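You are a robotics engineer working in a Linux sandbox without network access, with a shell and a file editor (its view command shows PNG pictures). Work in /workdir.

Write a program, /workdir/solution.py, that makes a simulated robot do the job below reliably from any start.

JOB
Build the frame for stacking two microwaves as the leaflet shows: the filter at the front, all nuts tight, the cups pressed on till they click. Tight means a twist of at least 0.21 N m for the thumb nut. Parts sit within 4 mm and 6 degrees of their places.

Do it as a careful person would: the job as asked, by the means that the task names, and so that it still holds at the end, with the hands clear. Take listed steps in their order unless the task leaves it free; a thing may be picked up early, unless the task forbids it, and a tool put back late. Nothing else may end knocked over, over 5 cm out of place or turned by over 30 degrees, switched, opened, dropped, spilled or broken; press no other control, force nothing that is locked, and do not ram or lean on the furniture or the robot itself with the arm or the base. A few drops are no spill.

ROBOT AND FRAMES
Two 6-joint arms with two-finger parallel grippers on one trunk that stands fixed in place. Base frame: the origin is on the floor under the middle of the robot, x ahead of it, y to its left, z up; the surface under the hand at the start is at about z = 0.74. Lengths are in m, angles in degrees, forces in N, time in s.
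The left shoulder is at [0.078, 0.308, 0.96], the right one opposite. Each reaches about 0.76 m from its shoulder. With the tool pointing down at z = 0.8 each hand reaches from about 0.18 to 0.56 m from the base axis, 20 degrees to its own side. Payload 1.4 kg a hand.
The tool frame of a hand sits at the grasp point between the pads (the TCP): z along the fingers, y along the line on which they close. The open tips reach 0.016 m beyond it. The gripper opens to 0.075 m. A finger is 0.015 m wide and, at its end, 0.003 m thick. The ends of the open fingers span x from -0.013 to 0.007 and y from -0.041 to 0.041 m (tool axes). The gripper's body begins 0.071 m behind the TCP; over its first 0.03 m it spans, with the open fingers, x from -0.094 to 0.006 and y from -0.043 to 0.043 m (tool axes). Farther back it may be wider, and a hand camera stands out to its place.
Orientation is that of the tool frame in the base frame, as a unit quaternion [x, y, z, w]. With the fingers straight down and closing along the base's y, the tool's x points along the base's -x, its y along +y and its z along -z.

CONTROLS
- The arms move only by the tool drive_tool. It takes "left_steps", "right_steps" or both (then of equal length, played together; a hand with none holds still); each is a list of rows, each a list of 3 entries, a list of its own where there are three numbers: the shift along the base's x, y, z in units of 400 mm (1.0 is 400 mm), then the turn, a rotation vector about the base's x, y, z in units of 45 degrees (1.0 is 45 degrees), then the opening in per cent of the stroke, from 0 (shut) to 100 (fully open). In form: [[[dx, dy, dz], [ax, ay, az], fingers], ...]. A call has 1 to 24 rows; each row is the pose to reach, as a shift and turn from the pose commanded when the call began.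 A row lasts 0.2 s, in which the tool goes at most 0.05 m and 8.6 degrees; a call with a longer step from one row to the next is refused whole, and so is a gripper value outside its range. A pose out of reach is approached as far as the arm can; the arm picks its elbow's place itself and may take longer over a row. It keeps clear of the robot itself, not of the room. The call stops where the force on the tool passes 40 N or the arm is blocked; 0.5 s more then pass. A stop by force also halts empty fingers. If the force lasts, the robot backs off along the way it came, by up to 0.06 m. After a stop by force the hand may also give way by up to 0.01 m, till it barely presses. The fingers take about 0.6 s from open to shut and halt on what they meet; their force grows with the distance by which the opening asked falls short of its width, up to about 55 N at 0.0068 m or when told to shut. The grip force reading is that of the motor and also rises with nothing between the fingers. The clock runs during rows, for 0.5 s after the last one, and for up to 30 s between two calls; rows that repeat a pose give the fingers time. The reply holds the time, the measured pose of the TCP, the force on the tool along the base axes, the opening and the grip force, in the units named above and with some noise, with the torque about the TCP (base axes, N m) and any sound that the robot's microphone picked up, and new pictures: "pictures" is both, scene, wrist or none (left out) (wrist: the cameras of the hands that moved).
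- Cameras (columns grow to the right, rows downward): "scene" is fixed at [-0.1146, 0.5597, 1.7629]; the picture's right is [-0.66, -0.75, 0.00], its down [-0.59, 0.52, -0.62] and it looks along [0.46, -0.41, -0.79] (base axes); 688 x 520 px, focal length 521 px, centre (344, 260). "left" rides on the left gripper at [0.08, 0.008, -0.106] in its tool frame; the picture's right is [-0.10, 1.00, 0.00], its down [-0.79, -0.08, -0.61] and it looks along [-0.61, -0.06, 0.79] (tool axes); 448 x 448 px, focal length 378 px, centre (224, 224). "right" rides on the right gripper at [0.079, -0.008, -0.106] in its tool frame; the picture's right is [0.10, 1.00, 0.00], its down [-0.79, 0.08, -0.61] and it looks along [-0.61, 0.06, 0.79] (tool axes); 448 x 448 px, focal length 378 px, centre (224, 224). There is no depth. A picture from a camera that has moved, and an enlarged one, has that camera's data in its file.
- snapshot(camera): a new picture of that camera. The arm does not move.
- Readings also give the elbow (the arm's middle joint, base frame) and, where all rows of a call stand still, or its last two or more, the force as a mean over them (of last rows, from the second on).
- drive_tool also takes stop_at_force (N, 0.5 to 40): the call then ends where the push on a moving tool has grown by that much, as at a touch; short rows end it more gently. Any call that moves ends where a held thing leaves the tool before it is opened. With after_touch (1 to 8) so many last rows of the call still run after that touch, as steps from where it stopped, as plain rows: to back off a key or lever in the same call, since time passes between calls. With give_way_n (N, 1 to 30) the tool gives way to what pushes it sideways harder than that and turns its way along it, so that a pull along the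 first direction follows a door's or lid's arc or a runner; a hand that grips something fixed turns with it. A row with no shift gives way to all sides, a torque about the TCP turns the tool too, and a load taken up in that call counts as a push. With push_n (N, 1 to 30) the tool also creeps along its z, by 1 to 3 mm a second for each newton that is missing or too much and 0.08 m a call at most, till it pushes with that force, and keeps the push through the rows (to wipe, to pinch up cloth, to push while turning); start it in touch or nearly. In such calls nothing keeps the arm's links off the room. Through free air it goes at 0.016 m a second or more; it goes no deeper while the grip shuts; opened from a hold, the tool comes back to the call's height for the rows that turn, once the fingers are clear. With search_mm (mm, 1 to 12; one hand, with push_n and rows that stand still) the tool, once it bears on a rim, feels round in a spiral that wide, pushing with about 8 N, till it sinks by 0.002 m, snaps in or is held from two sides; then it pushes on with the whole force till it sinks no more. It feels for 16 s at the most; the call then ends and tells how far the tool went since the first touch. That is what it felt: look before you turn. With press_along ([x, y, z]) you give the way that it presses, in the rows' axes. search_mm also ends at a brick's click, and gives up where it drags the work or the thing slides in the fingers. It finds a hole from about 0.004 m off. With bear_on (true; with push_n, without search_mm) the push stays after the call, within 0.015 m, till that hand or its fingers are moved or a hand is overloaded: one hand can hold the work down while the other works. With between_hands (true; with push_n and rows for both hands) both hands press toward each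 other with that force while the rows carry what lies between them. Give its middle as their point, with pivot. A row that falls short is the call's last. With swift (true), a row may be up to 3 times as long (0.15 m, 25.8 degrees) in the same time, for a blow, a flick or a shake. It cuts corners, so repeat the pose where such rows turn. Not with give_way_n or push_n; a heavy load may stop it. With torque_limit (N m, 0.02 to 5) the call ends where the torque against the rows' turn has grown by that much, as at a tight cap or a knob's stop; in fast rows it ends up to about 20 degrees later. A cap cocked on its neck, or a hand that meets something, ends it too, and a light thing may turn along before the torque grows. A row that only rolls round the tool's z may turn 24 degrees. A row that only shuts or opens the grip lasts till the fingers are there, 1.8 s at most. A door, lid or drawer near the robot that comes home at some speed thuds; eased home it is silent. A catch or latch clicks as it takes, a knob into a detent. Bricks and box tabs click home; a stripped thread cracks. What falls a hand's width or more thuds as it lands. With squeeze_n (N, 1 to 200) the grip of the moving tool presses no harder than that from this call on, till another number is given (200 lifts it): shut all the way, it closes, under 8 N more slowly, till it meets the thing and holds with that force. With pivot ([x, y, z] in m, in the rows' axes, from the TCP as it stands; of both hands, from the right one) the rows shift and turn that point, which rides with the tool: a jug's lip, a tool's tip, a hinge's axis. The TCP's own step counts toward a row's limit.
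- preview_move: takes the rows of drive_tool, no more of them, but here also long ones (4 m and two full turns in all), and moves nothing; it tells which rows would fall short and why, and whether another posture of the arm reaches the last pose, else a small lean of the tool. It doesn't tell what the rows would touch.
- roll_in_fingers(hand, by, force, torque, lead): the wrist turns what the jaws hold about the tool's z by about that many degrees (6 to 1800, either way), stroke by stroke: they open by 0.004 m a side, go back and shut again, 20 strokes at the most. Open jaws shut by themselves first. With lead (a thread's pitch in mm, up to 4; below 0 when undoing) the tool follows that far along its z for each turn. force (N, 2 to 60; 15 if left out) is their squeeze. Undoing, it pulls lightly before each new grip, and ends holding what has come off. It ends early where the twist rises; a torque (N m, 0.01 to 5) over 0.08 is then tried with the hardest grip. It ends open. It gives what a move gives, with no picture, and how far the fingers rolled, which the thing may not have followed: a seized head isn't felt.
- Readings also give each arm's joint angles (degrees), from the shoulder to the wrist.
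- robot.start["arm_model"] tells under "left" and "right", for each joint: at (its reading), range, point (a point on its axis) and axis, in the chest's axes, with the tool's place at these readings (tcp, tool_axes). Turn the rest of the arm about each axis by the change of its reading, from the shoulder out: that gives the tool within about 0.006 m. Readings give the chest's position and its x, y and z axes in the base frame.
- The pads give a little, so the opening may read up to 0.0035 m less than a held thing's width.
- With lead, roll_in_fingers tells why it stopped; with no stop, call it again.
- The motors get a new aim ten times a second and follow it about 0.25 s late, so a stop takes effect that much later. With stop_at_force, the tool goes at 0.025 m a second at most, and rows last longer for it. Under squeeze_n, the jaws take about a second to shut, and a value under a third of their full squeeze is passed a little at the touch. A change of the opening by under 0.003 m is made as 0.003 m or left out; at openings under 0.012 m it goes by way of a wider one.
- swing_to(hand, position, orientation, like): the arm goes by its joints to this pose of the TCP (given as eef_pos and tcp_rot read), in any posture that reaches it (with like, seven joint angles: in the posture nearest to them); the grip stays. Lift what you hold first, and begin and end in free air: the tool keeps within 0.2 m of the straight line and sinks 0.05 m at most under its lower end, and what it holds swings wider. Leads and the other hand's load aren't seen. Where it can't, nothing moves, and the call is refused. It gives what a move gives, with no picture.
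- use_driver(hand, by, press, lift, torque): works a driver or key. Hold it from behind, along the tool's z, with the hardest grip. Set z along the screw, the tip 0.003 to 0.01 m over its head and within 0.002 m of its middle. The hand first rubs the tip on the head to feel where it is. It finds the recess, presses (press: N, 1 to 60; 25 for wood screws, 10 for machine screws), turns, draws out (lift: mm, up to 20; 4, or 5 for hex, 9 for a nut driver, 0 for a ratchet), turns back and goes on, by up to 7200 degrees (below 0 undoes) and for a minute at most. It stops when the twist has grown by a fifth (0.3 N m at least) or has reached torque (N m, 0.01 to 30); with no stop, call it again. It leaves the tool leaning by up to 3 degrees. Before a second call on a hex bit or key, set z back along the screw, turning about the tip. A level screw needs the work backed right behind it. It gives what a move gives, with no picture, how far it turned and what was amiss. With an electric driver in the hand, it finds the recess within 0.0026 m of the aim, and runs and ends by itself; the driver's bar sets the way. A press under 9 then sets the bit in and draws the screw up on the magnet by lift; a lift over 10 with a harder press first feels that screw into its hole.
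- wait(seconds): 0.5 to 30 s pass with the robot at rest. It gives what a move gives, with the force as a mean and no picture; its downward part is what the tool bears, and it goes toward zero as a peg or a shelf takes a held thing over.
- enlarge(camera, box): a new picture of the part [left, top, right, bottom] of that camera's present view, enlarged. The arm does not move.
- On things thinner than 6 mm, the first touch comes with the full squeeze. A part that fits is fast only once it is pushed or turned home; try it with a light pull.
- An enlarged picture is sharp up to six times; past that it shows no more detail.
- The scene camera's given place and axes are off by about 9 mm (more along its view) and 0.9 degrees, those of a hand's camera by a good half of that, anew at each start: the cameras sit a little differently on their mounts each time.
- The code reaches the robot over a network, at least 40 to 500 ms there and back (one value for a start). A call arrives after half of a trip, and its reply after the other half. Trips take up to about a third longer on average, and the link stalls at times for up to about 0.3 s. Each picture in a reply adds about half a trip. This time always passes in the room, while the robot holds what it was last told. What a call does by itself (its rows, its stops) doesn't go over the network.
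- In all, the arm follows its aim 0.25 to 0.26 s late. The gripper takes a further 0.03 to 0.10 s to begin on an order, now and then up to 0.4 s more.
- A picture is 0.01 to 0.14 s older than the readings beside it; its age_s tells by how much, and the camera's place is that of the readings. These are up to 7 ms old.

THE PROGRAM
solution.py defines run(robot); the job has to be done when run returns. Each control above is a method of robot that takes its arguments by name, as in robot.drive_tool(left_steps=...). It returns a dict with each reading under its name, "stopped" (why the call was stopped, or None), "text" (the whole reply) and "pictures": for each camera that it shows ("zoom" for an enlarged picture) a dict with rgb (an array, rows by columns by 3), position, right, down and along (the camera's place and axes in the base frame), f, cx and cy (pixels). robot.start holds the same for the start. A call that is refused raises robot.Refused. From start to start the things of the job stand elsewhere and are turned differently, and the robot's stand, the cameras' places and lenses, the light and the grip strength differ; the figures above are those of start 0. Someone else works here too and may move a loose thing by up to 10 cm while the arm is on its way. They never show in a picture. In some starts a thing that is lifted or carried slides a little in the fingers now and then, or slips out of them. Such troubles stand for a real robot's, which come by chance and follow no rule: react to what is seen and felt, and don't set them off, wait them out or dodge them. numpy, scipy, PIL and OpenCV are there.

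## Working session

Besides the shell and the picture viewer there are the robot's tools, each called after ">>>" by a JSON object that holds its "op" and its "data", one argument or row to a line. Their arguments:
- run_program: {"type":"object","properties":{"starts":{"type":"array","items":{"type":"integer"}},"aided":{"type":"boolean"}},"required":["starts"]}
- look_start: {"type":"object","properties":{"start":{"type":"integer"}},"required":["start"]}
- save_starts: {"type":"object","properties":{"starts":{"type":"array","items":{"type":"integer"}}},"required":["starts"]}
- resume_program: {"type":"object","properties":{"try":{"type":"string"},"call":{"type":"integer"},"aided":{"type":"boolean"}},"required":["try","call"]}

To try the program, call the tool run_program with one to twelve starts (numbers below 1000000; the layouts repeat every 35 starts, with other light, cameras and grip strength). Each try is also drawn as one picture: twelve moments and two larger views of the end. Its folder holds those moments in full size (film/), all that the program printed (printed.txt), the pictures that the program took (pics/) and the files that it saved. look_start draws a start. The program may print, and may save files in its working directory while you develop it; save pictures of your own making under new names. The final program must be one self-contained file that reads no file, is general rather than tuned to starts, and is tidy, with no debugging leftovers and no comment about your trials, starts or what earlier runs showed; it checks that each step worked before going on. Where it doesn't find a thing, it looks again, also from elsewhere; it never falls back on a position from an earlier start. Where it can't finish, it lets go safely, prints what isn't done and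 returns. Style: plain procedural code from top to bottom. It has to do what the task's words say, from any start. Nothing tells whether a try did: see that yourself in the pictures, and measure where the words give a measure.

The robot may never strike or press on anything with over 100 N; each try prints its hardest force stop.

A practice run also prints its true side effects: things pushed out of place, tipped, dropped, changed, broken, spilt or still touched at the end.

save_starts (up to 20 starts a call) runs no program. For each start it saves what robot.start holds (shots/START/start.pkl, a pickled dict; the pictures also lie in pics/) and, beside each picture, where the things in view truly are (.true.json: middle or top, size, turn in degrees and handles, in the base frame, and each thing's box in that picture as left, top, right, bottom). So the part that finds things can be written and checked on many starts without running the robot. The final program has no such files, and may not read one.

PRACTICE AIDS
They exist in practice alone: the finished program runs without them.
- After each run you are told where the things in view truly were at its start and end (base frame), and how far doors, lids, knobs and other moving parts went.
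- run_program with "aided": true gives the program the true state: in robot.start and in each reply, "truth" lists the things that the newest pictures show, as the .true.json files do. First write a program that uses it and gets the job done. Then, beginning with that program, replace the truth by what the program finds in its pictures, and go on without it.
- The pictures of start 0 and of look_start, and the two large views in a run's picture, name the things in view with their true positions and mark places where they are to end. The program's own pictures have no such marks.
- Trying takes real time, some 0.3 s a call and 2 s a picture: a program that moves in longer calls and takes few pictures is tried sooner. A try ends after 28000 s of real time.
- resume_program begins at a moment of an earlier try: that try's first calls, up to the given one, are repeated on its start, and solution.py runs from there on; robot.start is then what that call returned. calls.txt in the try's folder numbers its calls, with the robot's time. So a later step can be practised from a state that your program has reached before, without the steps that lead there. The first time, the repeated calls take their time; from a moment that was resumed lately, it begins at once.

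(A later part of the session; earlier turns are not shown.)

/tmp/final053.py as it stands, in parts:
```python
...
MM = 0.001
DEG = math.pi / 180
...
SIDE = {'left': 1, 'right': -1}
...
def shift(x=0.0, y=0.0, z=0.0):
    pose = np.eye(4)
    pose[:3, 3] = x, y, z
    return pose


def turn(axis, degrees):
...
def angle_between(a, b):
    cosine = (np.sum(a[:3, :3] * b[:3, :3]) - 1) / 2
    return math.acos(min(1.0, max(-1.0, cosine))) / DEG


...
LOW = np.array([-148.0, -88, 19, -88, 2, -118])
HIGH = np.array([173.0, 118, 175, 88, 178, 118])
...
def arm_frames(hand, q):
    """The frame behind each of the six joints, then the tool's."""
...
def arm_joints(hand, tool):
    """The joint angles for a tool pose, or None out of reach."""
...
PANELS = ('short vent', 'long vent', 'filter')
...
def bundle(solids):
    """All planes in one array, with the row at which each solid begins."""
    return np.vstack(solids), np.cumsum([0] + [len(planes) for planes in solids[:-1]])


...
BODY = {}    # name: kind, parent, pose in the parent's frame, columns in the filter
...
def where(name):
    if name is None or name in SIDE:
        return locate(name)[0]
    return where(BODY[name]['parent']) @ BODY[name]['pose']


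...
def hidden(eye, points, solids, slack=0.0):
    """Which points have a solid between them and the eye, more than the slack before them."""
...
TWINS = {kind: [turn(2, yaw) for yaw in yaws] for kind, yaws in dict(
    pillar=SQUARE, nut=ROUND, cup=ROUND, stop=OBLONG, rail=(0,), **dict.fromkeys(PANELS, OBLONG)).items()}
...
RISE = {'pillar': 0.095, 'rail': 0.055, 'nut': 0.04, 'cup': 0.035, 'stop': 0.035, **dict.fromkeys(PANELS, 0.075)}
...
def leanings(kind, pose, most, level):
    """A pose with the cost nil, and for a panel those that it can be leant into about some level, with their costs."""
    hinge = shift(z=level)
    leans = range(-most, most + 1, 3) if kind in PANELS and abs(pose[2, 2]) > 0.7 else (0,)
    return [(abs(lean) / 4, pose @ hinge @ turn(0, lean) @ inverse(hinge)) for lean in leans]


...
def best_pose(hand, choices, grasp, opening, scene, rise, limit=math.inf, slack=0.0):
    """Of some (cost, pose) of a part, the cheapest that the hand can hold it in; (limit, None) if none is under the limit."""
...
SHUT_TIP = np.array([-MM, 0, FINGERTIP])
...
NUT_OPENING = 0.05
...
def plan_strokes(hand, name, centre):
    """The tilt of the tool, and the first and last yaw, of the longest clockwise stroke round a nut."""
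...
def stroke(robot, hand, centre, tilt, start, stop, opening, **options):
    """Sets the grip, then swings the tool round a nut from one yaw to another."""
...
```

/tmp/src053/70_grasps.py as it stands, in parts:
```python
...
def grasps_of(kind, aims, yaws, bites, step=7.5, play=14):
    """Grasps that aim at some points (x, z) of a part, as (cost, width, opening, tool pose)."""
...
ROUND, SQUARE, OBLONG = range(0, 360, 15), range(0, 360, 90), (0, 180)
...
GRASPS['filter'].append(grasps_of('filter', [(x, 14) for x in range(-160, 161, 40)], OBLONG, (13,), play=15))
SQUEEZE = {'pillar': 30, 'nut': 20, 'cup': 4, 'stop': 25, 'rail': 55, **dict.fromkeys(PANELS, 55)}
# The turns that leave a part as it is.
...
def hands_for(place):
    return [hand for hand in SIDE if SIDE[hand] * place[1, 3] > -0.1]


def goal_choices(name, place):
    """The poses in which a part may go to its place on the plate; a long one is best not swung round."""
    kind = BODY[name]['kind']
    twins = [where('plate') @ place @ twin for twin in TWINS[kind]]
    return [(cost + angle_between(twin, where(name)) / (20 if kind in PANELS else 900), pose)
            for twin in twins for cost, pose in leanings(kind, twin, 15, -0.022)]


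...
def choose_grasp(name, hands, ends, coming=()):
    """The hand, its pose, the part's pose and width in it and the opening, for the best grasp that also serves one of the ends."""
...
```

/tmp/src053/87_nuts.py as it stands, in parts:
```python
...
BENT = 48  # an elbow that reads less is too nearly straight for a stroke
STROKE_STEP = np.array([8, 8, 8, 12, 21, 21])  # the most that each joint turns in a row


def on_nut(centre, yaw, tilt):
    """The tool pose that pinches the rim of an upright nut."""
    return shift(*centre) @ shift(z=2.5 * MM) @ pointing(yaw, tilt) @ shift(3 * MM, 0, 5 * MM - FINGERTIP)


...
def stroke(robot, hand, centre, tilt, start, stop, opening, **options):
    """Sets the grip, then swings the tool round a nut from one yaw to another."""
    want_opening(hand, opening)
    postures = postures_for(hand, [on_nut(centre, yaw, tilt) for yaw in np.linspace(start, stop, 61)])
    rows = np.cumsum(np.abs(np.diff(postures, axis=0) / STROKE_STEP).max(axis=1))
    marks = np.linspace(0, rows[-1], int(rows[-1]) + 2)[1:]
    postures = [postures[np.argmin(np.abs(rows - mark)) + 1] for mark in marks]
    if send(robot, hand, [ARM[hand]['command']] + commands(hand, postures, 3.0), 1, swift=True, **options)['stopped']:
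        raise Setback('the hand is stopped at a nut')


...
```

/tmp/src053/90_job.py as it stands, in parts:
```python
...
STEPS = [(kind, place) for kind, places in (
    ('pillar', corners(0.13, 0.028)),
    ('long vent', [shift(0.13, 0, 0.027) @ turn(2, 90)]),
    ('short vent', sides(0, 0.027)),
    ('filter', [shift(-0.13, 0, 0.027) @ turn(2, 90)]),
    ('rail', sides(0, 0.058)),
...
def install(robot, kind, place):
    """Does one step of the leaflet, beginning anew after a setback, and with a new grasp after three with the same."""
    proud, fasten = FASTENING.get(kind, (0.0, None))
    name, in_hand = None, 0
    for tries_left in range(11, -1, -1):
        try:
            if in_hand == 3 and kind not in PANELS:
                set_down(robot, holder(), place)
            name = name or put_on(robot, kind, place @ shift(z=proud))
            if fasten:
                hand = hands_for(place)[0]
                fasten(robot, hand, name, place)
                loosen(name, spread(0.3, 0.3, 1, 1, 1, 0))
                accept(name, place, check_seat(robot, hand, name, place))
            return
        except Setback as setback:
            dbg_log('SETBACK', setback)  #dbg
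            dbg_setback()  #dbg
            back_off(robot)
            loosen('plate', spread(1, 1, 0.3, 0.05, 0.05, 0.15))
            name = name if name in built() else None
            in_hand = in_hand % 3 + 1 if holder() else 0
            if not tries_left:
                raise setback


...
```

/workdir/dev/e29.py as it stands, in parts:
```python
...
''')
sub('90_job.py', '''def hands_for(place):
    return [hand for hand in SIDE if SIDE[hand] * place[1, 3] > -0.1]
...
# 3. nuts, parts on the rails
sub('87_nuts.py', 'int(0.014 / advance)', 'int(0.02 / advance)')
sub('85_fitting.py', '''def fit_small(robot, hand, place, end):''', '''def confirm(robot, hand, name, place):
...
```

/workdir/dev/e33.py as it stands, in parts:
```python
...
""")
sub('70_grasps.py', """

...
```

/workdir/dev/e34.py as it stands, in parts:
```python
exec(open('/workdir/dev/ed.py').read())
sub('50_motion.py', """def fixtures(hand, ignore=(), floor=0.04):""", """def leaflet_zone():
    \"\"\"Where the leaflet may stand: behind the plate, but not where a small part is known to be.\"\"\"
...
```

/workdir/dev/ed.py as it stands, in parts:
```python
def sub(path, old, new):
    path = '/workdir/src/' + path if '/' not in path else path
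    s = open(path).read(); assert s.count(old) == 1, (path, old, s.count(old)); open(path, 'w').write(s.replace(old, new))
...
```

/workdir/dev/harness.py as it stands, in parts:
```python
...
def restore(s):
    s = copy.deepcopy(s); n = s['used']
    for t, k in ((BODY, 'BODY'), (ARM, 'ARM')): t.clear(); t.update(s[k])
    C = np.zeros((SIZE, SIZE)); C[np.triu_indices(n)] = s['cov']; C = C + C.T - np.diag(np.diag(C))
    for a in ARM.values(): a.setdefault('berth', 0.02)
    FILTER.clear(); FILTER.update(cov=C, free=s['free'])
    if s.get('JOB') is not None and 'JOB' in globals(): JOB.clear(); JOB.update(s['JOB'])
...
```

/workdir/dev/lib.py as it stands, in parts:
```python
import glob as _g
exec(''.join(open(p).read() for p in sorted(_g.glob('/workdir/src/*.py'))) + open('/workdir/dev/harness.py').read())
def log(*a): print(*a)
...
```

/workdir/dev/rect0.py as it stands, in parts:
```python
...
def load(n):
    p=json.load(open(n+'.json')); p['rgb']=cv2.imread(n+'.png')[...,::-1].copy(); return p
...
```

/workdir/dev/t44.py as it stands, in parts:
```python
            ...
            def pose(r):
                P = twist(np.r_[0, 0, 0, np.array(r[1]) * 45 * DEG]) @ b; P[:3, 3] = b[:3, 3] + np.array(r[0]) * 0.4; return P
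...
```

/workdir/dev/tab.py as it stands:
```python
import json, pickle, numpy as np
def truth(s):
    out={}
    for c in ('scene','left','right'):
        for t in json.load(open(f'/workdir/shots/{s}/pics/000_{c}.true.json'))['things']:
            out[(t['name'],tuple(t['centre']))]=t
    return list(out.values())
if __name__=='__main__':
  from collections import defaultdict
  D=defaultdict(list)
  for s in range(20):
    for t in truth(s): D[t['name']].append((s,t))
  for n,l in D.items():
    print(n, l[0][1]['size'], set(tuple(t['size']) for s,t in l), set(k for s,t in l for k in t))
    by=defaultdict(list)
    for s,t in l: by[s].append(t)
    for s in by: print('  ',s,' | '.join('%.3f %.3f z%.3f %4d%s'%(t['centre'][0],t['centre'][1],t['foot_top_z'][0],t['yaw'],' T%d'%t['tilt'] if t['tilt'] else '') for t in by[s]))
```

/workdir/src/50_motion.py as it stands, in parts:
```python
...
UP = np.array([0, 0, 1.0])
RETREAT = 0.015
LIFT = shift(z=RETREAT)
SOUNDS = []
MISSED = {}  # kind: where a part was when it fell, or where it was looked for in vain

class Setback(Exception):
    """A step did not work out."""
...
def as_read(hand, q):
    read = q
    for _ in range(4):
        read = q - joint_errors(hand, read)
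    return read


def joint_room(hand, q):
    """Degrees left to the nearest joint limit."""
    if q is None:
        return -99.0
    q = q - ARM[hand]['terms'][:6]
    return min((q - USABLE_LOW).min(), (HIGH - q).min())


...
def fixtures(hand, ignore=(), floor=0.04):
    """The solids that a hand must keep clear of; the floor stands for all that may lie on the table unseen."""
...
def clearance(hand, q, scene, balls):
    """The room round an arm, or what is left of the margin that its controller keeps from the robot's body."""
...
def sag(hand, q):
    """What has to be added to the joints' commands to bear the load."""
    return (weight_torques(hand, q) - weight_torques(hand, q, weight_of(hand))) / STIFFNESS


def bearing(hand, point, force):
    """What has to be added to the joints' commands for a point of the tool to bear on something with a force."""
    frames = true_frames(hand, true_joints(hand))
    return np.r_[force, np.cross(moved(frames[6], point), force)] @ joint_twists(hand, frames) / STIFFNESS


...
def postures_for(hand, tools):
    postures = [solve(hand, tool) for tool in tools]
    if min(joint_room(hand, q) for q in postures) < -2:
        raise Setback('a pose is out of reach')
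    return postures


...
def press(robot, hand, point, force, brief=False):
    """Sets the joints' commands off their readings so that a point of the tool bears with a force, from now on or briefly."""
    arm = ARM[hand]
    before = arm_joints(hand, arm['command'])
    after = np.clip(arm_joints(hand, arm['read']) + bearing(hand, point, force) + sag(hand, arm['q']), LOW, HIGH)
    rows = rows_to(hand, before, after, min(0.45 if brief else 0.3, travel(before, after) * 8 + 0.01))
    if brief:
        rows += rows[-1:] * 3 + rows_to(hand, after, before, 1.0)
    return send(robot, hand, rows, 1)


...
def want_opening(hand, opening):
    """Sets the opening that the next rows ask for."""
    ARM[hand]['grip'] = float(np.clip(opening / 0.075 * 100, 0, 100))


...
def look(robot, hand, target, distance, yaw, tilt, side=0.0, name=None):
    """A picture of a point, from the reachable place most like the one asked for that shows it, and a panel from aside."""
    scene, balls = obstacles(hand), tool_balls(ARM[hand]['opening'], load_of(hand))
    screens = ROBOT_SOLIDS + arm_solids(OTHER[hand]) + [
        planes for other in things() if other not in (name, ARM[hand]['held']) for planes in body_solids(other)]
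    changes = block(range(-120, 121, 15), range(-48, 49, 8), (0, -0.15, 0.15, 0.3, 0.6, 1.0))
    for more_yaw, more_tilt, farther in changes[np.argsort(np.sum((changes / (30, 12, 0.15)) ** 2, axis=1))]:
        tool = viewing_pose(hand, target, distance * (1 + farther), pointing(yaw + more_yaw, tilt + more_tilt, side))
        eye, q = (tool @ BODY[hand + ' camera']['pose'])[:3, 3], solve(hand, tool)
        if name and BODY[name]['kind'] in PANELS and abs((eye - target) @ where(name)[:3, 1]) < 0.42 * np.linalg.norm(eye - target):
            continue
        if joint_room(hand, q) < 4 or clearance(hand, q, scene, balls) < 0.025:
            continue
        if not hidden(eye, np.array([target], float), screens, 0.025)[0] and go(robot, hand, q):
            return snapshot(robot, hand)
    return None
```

```bash
cd /workdir; cat > dev/e35.py <<'EOF'
exec(open('/workdir/dev/ed.py').read())
sub('70_grasps.py', """SQUEEZE = {'pillar'""", """GRASPS['long vent'].append([(8 + 12 * cost, *rest) for cost, *rest in grasps_of(
    'long vent', [(x, 14) for x in range(-100, 101, 20) if x], OBLONG, (22,), play=27)])
SQUEEZE = {'pillar'""")
sub('50_motion.py', """        if joint_room(hand, q) < 4 or clearance(hand, q, scene, balls) < 0.025:
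            continue
        if not hidden(""", """        if joint_room(hand, q) < 4 or as_read(hand, q)[2] < 44 or clearance(hand, q, scene, balls) < 0.025:
            continue
        if not hidden(""")
sub('50_motion.py', """    before = arm_joints(hand, arm['command'])
    after = np.clip(arm_joints(hand, arm['read']) + bearing(hand, point, force) + sag(hand, arm['q']), LOW, HIGH)
""", """    before, resting, bend = arm_joints(hand, arm['command']), arm_joints(hand, arm['read']), bearing(hand, point, force)
    lag = np.linalg.norm((arm_frames(hand, resting + bend)[6] - arm['read'])[:3, 3])
    if lag > LONGEST_LAG and not brief:
        bend *= LONGEST_LAG / lag
    after = np.clip(resting + bend + sag(hand, arm['q']), LOW, HIGH)
""")
sub('50_motion.py', """LIFT = shift(z=RETREAT)
""", """LIFT = shift(z=RETREAT)
LONGEST_LAG = 0.08  # an arm that stays much farther behind its command counts as blocked
""")
sub('87_nuts.py', '''    """Sets the grip, then swings the tool round a nut from one yaw to another."""
    want_opening(hand, opening)
    postures = postures_for(hand, [on_nut(centre, yaw, tilt) for yaw in np.linspace(start, stop, 61)])
    rows = np.cumsum(np.abs(np.diff(postures, axis=0) / STROKE_STEP).max(axis=1))
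''', '''    """Sets the grip, then swings the tool round a nut from one yaw to another; after a stop, more slowly and back in an arch."""
    want_opening(hand, opening)
    care = min(STOPS[hand], 2)
    postures = postures_for(hand, [on_nut(centre + UP * 3 * MM * care * (opening > 0) * math.sin(math.pi * share),
                                          start + (stop - start) * share, tilt) for share in np.linspace(0, 1, 61)])
    rows = np.cumsum(np.abs(np.diff(postures, axis=0) / STROKE_STEP).max(axis=1)) * (1 + 0.4 * care)
''')
sub('87_nuts.py', """        raise Setback('the hand is stopped at a nut')
""", """        STOPS[hand] += 1
        raise Setback('the hand is stopped at a nut')
""")
sub('87_nuts.py', """  # the most that each joint turns in a row
""", """  # the most that each joint turns in a row
STOPS = dict.fromkeys(SIDE, 0)  # how many strokes of each hand have been stopped
""")
sub('90_job.py', "for tries_left in range(11, -1, -1):", "for tries_left in range(15, -1, -1):")
EOF
python3 dev/e35.py; grep -n "14" dev/*dbg*.py dev/debug*.py dev/build.py 2>/dev/null | head; grep -n "def dbg_setback" -A6 -r dev/*.py | head -12
cat > dev/t65.py <<'EOF'
import sys, time
exec(open('/workdir/dev/lib.py').read())
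restore(pickle.load(open(_g.glob('/workdir/runs/053_start20/ck/0260*')[0], 'rb'))['state'])
name='long vent 1'; kind,place=STEPS[4]
def show(tag):
    t=time.time(); c=choose_grasp(name,hands_for(place),goal_choices(name,place))
    print(tag, where('plate')[:2,3].round(3), where(name)[:2,3].round(3), c and (c[0],(c[2][:3,3]/MM).round(), round(angle_between(c[1]@c[2],where(name)))), '%.1fs'%(time.time()-t))
show(20)
P0=BODY['plate']['pose'].copy(); V0=where(name).copy(); BODY[name]['parent']=None
for tag,(px,py,pw),(vx,vy,vw) in ((32,(0.505,0.057,-91),(0.73,0.114,-82)),(34,(0.468,0.064,-90),(0.711,0.029,-97)),(12,(0.49,0.092,-88),(0.717,0.067,-92)),(0,(0.495,0.01,-89),(0.706,-0.015,-93)),(8,(0.477,0.05,-89),(0.713,0.064,-89))):
    BODY['plate']['pose']=shift(px+0.002,py,P0[2,3])@turn(2,pw+90)
    BODY[name]['pose']=shift(vx+0.002,vy,V0[2,3])@turn(2,vw+180)
    show(tag)
EOF
python3 dev/build.py dev; python3 dev/t65.py; for d in runs/053_*; do echo $d $(stat -c %y $d/log.txt | cut -c12-19) $(stat -c %w $d | cut -c12-19) $(tail -1 $d/log.txt | cut -c1-40); done
```

```text
dev/harness.py:62:def dbg_setback():
dev/harness.py-63-    DBG['setbacks'] += 1
dev/harness.py-64-    if DBG['setbacks'] > DBG['max_setbacks']: raise RuntimeError('too many setbacks')
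dev/harness.py-65-JOB = {}
dev/harness.py-66-DBG['max_setbacks'] = 14
dev/harness.py-67-_start_filter = start_filter
dev/harness.py-68-def start_filter(start):
2815 lines
grasp long vent 1 22 45.9 ('left', 'steep 44', 3, 'lean 39', array([69.,  0., 48.]), array([ 4., 79., 42., 21., 70., 94.]))
20 [ 0.498 -0.062] [0.716 0.068] ('left', array([69.,  0., 48.]), 39) 0.8s
grasp long vent 1 22 inf None
32 [0.507 0.057] [0.732 0.114] None 0.9s
grasp long vent 1 22 18.1 ('left', 'steep 50', 3, 'lean 48', array([-4.,  0., 23.]), array([17., 78., 46.,  8., 82., 97.]))
34 [0.47  0.064] [0.713 0.029] ('left', array([-4.,  0., 23.]), 48) 0.5s
grasp long vent 1 22 17.7 ('left', 'steep 47', 3, 'lean 45', array([-4.,  0., 23.]), array([14., 76., 48., 11., 83., 99.]))
12 [0.492 0.092] [0.719 0.067] ('left', array([-4.,  0., 23.]), 45) 0.6s
grasp long vent 1 22 36.9 ('left', 'steep 52', 3, 'lean 48', array([32.,  0., 33.]), array([16., 80., 44.,  6., 77., 99.]))
0 [0.497 0.01 ] [ 0.708 -0.015] ('left', array([32.,  0., 33.]), 48) 0.7s
grasp long vent 1 22 16.6 ('left', 'steep 47', 3, 'lean 42', array([-5.,  0., 23.]), array([ 13.,  78.,  45.,  13.,  77., 101.]))
8 [0.479 0.05 ] [0.715 0.064] ('left', array([-5.,  0., 23.]), 42) 0.6s
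runs/053_start20 00:48:01 00:20:50 [511 991s] FAILED a long vent is out of
runs/053_start21 01:53:55 00:20:47 [960 2145s] ALL DONE
runs/053_start22 01:57:42 00:22:25 [990 2263s] ALL DONE
runs/053_start23 02:04:30 00:20:49 [927 2455s] ALL DONE
runs/053_start24 00:35:49 00:22:24 [146 469s] FAILED a pillar is out of rea
runs/053_start25 01:52:10 00:21:33 [999 2281s] ALL DONE
runs/053_start26 02:02:19 00:22:19 [1017 2540s] FAILED the left arm was sto
runs/053_start27 01:59:51 00:20:48 [1010 2245s] ALL DONE
runs/053_start28 01:58:56 00:21:38 [1095 2269s] ALL DONE
runs/053_start29 02:30:38 00:22:21 [1179 2957s] ALL DONE
runs/053_start47 01:57:34 00:21:30 [1035 2177s] FAILED a cup does not click
runs/053_start49 01:51:37 00:21:34 [924 2208s] ALL DONE
```

```bash
cd /workdir; cat > dev/t66.py <<'EOF'
import sys, time
exec(open('/workdir/dev/lib.py').read())
restore(pickle.load(open(_g.glob('/workdir/runs/053_start20/ck/0260*')[0], 'rb'))['state'])
name='long vent 1'; kind,place=STEPS[4]
P0=BODY['plate']['pose'].copy(); V0=where(name).copy(); BODY[name]['parent']=None
for tag,(px,py,pw),(vx,vy,vw) in ((32,(0.505,0.057,-91),(0.73,0.114,-82)),(0,(0.495,0.01,-89),(0.706,-0.015,-93)),(20,(0.496,-0.061,-87),(0.714,0.069,-90))):
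  BODY['plate']['pose']=shift(px+0.002,py,P0[2,3])@turn(2,pw+90)
  BODY[name]['pose']=pose=shift(vx+0.002,vy,V0[2,3])@turn(2,vw+180)
  hand='left'
  for most,gl in ((48,15),(60,15),(60,24)):
    scene = bundle(fixtures(hand, [name], 0.008)); starts=leanings(kind,pose,most,0.014)
    twins = [where('plate') @ place @ twin for twin in TWINS[kind]]
    ends=[(cost + angle_between(twin, where(name)) / 20, p) for twin in twins for cost, p in leanings(kind, twin, gl, -0.022)]
    for x in (0,20,40,60,80,100,140):
      res=[]
      for cost,width,opening,grasp in grasps_of(kind, [(x, 14)], OBLONG, (22, 17), play=27):
        if (pose@grasp)[2,2]>-0.2: continue
        a,s=best_pose(hand,starts,grasp,opening,scene,0.05)
        b,e=best_pose(hand,ends,grasp,width+0.008,scene,RISE[kind])
        res.append((a+b,a,b,math.atan2(grasp[0,2],-grasp[2,2])/DEG, s is not None and round(angle_between(s,pose)), e is not None and round(math.acos(abs(e[2,2]))/DEG)))
      print(tag,most,gl,x,'best',np.round(min(res),1),'pick %.1f goal %.1f'%(min(r[1] for r in res),min(r[2] for r in res)))
EOF
timeout 100 python3 dev/t66.py; grep -h "grasp long" runs/0[34]*_start{0,35}/log.txt | cut -c1-170 | tail -6;  grep -n "draw out" runs/05[23]*/log.txt | grep -v "draw out 0.0 0.035 1" | cut -c1-140 | tail -12
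```

```text
32 48 15 0 best [  inf  12.1   inf -15.   42.    0. ] pick 12.1 goal inf
32 48 15 20 best [  inf  11.6   inf -15.   39.    0. ] pick 11.6 goal inf
32 48 15 40 best [  inf  11.1   inf -37.5  36.    0. ] pick 11.1 goal inf
32 48 15 60 best [  inf  10.9   inf -37.5  36.    0. ] pick 10.9 goal inf
32 48 15 80 best [  inf  10.5   inf -37.5  33.    0. ] pick 10.5 goal inf
32 48 15 100 best [ 20.7  10.1  10.5 -37.5  33.   15. ] pick 10.1 goal 10.5
32 48 15 140 best [ inf 10.5  inf -7.5 36.   0. ] pick 10.5 goal inf
32 60 15 0 best [  inf  12.1   inf -15.   42.    0. ] pick 12.1 goal inf
32 60 15 20 best [  inf  11.6   inf -15.   39.    0. ] pick 11.6 goal inf
32 60 15 40 best [  inf  11.1   inf -37.5  36.    0. ] pick 11.1 goal inf
32 60 15 60 best [  inf  10.9   inf -37.5  36.    0. ] pick 10.9 goal inf
32 60 15 80 best [  inf  10.5   inf -37.5  33.    0. ] pick 10.5 goal inf
32 60 15 100 best [ 20.7  10.1  10.5 -37.5  33.   15. ] pick 10.1 goal 10.5
32 60 15 140 best [ inf 10.5  inf -7.5 36.   0. ] pick 10.5 goal inf
32 60 24 0 best [ 18.5  12.1   6.4 -15.   42.   21. ] pick 12.1 goal 6.2
32 60 24 20 best [ 17.7  11.7   6.  -22.5  39.   18. ] pick 11.6 goal 6.0
32 60 24 40 best [17.4 11.2  6.2 -7.5 39.  21. ] pick 11.1 goal 5.8
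32 60 24 60 best [17.1 11.1  6.  -7.5 39.  18. ] pick 10.9 goal 5.6
32 60 24 80 best [ 16.6  10.5   6.1 -30.   36.   18. ] pick 10.5 goal 5.6
32 60 24 100 best [ 16.1  10.3   5.8 -22.5  36.   18. ] pick 10.1 goal 5.5
32 60 24 140 best [ 16.2  10.6   5.6 -15.   36.   18. ] pick 10.5 goal 5.5
0 48 15 0 best [  inf  14.5   inf -37.5  48.    0. ] pick 14.5 goal 7.5
0 48 15 20 best [  inf  13.7   inf -37.5  45.    0. ] pick 13.7 goal 5.2
0 48 15 40 best [ 19.1  13.8   5.3 -22.5  45.   15. ] pick 13.2 goal 5.0
0 48 15 60 best [ 18.5  12.7   5.8 -37.5  42.   15. ] pick 12.7 goal 4.8
0 48 15 80 best [ 17.2  12.4   4.8 -15.   42.   15. ] pick 12.3 goal 4.8
0 48 15 100 best [ 16.7  12.1   4.6 -15.   42.   15. ] pick 11.9 goal 4.6
0 48 15 140 best [ 16.2  11.4   4.8 -22.5  39.   15. ] pick 11.4 goal 4.8
0 60 15 0 best [ 23.8  16.3   7.5 -30.   54.   15. ] pick 14.5 goal 7.5
0 60 15 20 best [ 20.8  15.6   5.2 -30.   51.   15. ] pick 13.7 goal 5.2
0 60 15 40 best [ 19.1  13.8   5.3 -22.5  45.   15. ] pick 13.2 goal 5.0
0 60 15 60 best [ 18.5  12.7   5.8 -37.5  42.   15. ] pick 12.7 goal 4.8
0 60 15 80 best [ 17.2  12.4   4.8 -15.   42.   15. ] pick 12.3 goal 4.8
0 60 15 100 best [ 16.7  12.1   4.6 -15.   42.   15. ] pick 11.9 goal 4.6
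0 60 15 140 best [ 16.2  11.4   4.8 -22.5  39.   15. ] pick 11.4 goal 4.8
0 60 24 0 best [ 20.8  15.1   5.8 -22.5  51.   18. ] pick 14.5 goal 5.8
0 60 24 20 best [ 19.7  13.7   6.  -37.5  45.   18. ] pick 13.7 goal 5.2
0 60 24 40 best [ 18.6  13.2   5.3 -15.   45.   18. ] pick 13.2 goal 5.0
0 60 24 60 best [ 18.2  12.9   5.3 -15.   45.   18. ] pick 12.7 goal 4.8
0 60 24 80 best [ 17.2  12.4   4.8 -15.   42.   15. ] pick 12.3 goal 4.8
0 60 24 100 best [ 16.7  12.1   4.6 -15.   42.   15. ] pick 11.9 goal 4.6
0 60 24 140 best [ 16.2  11.4   4.8 -22.5  39.   15. ] pick 11.4 goal 4.8
20 48 15 0 best [  inf  12.4   inf -30.   42.    0. ] pick 12.4 goal inf
20 48 15 20 best [  inf  11.9   inf -37.5  39.    0. ] pick 11.9 goal inf
20 48 15 40 best [  inf  11.5   inf -30.   39.    0. ] pick 11.5 goal inf
20 48 15 60 best [ inf 11.3  inf -7.5 39.   0. ] pick 11.3 goal 5.4
20 48 15 80 best [ 19.2  13.5   5.7 -22.5  39.   15. ] pick 11.2 goal 5.4
20 48 15 100 best [ 18.   11.8   6.2 -22.5  39.   15. ] pick 11.0 goal 5.7
20 48 15 140 best [ 15.7  10.8   4.9 -30.   36.   15. ] pick 10.3 goal 4.7
20 60 15 0 best [  inf  12.4   inf -30.   42.    0. ] pick 12.4 goal inf
20 60 15 20 best [  inf  11.9   inf -37.5  39.    0. ] pick 11.9 goal inf
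20 60 15 40 best [  inf  11.5   inf -30.   39.    0. ] pick 11.5 goal inf
20 60 15 60 best [ inf 11.3  inf -7.5 39.   0. ] pick 11.3 goal 5.4
20 60 15 80 best [ 19.2  13.5   5.7 -22.5  39.   15. ] pick 11.2 goal 5.4
20 60 15 100 best [ 18.   11.8   6.2 -22.5  39.   15. ] pick 11.0 goal 5.7
20 60 15 140 best [ 15.7  10.8   4.9 -30.   36.   15. ] pick 10.3 goal 4.7
20 60 24 0 best [ 20.9  12.5   8.3 -37.5  42.   24. ] pick 12.4 goal 8.3
20 60 24 20 best [ 19.4  11.9   7.5 -37.5  39.   24. ] pick 11.9 goal 7.5
20 60 24 40 best [ 18.6  11.8   6.8 -37.5  39.   21. ] pick 11.5 goal 6.7
20 60 24 60 best [ 18.   11.7   6.3 -37.5  36.   18. ] pick 11.3 goal 5.4
20 60 24 80 best [ 17.1  11.3   5.8 -15.   39.   18. ] pick 11.2 goal 5.4
20 60 24 100 best [ 16.8  11.1   5.6 -15.   39.   18. ] pick 11.0 goal 5.6
20 60 24 140 best [ 15.7  10.8   4.9 -30.   36.   15. ] pick 10.3 goal 4.7
[191 403s] grasp long vent 1 22 17.8 ('right', 'steep 60', 3, 'lean 36', array([11.,  0., 24.]), array([ 18.,  74.,  49.,   6.,  52., -69.]))
[699 1422s] grasp long vent 1 22 inf None
[181 363s] grasp long vent 1 22 17.8 ('right', 'steep 60', 3, 'lean 33', array([11.,  0., 24.]), array([ 18.,  76.,  45.,  10.,  51., -68.]))
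[184 374s] grasp long vent 1 22 17.9 ('right', 'steep 60', 3, 'lean 36', array([11.,  0., 24.]), array([ 18.,  75.,  47.,   8.,  52., -69.]))
[174 344s] grasp long vent 1 22 17.9 ('right', 'steep 60', 3, 'lean 33', array([11.,  0., 24.]), array([ 18.,  77.,  43.,  10.,  51., -68.]))
[177 354s] grasp long vent 1 22 17.8 ('right', 'steep 61', 3, 'lean 36', array([11.,  0., 24.]), array([ 18.,  75.,  48.,   6.,  52., -69.]))
runs/053_start22/log.txt:192:[199 423s] draw out 0.11 0.035 0.35 [-0.4946 -0.0499  0.    ]
runs/053_start23/log.txt:193:[193 495s] draw out 0.11 0.035 0.35 [-0.268  0.009  0.   ]
runs/053_start25/log.txt:170:[181 393s] draw out 0.11 0.035 0.35 [-0.0744 -0.023   0.    ]
runs/053_start25/log.txt:186:[210 456s] draw out 0.11 0.035 0.35 [-0.1417 -0.0763  0.    ]
runs/053_start25/log.txt:421:[371 772s] draw out 0.11 0.035 0.35 [ 0.3848 -0.0142  0.    ]
runs/053_start26/log.txt:198:[190 410s] draw out 0.11 0.035 0.35 [-0.2324 -0.0144  0.    ]
runs/053_start27/log.txt:203:[209 430s] draw out 0.11 0.035 0.35 [-0.5264 -0.0216  0.    ]
runs/053_start28/log.txt:196:[219 427s] draw out 0.11 0.035 0.35 [-0.4541 -0.018   0.    ]
runs/053_start28/log.txt:533:[435 778s] draw out 0.06 0.035 1 [ 0.1595 -0.0129  0.    ]
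runs/053_start29/log.txt:185:[195 452s] draw out 0.11 0.035 0.35 [-0.337  -0.0358  0.    ]
runs/053_start47/log.txt:182:[175 358s] draw out 0.11 0.035 0.35 [-0.6608  0.025   0.    ]
runs/053_start49/log.txt:177:[179 395s] draw out 0.11 0.035 0.35 [-0.3438  0.0231  0.    ]
```

```bash
cd /workdir; cat > dev/e36.py <<'EOF'
exec(open('/workdir/dev/ed.py').read())
sub('70_grasps.py', """GRASPS['long vent'].append([(8 + 12 * cost, *rest) for cost, *rest in grasps_of(
    'long vent', [(x, 14) for x in range(-100, 101, 20) if x], OBLONG, (22,), play=27)])
""", """GRASPS['long vent'].append([(8 + 14 * cost ** 2, *rest) for cost, *rest in grasps_of(
    'long vent', [(x, 14) for x in range(-100, 101, 20) if x], OBLONG, (22,), play=27)])
""")
sub('70_grasps.py', """    return [(cost + angle_between(twin, where(name)) / (20 if kind in PANELS else 900), pose)
            for twin in twins for cost, pose in leanings(kind, twin, 15, -0.022)]
""", """    return [(cost + 14 * max(0.0, cost - 3.75) ** 2 + angle_between(twin, where(name)) / (20 if kind in PANELS else 900), pose)
            for twin in twins for cost, pose in leanings(kind, twin, 24, -0.022)]
""")
sub('/workdir/dev/harness.py', "DBG['max_setbacks'] = 14", "DBG['max_setbacks'] = 22")
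EOF
python3 dev/e36.py; sed -i 's/round(angle_between(c\[1\]@c\[2\],where(name))))/round(angle_between(c[1]@c[2],where(name))), round(math.acos(abs(best_pose(c[0],goal_choices(name,place),inverse(c[2]),0.011,bundle(fixtures(c[0],[name],0.008)),0.075)[1][2,2]))\/DEG))/' dev/t65.py; python3 dev/build.py dev; python3 dev/t65.py | grep -v "^grasp"; timeout 200 python3 dev/smoke.py | grep -v "in top"; cat > /tmp/t67.py <<'EOF'
exec(open('/workdir/dev/lib.py').read())
restore(pickle.load(open(sorted(_g.glob('/workdir/runs/053_start29/ck/*nut*'))[-1], 'rb'))['state'])
class R:
    Refused=KeyError
sent=[]
def send(robot,hand,poses,hold=0,**o): sent.append(len(poses)); return {'stopped':None}
hand='right'; name=None
for kind,place in STEPS[10:14]:
    hand=hands_for(place)[0]; seat=(where('plate')@place)[:3,3]
    tilt,start,stop=plan_strokes(hand,'x',seat) if 0 else (35,0,-60)
    for c in (0,1,2):
        STOPS[hand]=c
        try: stroke(R,hand,seat,tilt,stop,start,NUT_OPENING)
        except Setback as e: print(e)
    press(R,hand,SHUT_TIP,-10*UP)
print(sent)
EOF
python3 /tmp/t67.py
```

```text
2815 lines
20 [ 0.498 -0.062] [0.716 0.068] ('left', array([-39.,   0.,  54.]), 39, 18) 0.8s
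32 [0.507 0.057] [0.732 0.114] ('left', array([-5.,  0., 23.]), 42, 18) 0.7s
34 [0.47  0.064] [0.713 0.029] ('left', array([-4.,  0., 23.]), 48, 12) 0.5s
12 [0.492 0.092] [0.719 0.067] ('left', array([-4.,  0., 23.]), 45, 15) 0.5s
0 [0.497 0.01 ] [ 0.708 -0.015] ('left', array([ 9.,  0., 23.]), 48, 18) 0.6s
8 [0.479 0.05 ] [0.715 0.064] ('left', array([-5.,  0., 23.]), 42, 12) 0.5s
unused: ['json', 'truths']
start ok [0.24   0.4927 0.975 ] [0.2403, 0.4937, 0.9767]
a pose is out of reach
a pose is out of reach
a pose is out of reach
[9, 10, 12, 4, 8, 9, 11, 4, 5, 11, 13, 15, 5]
```

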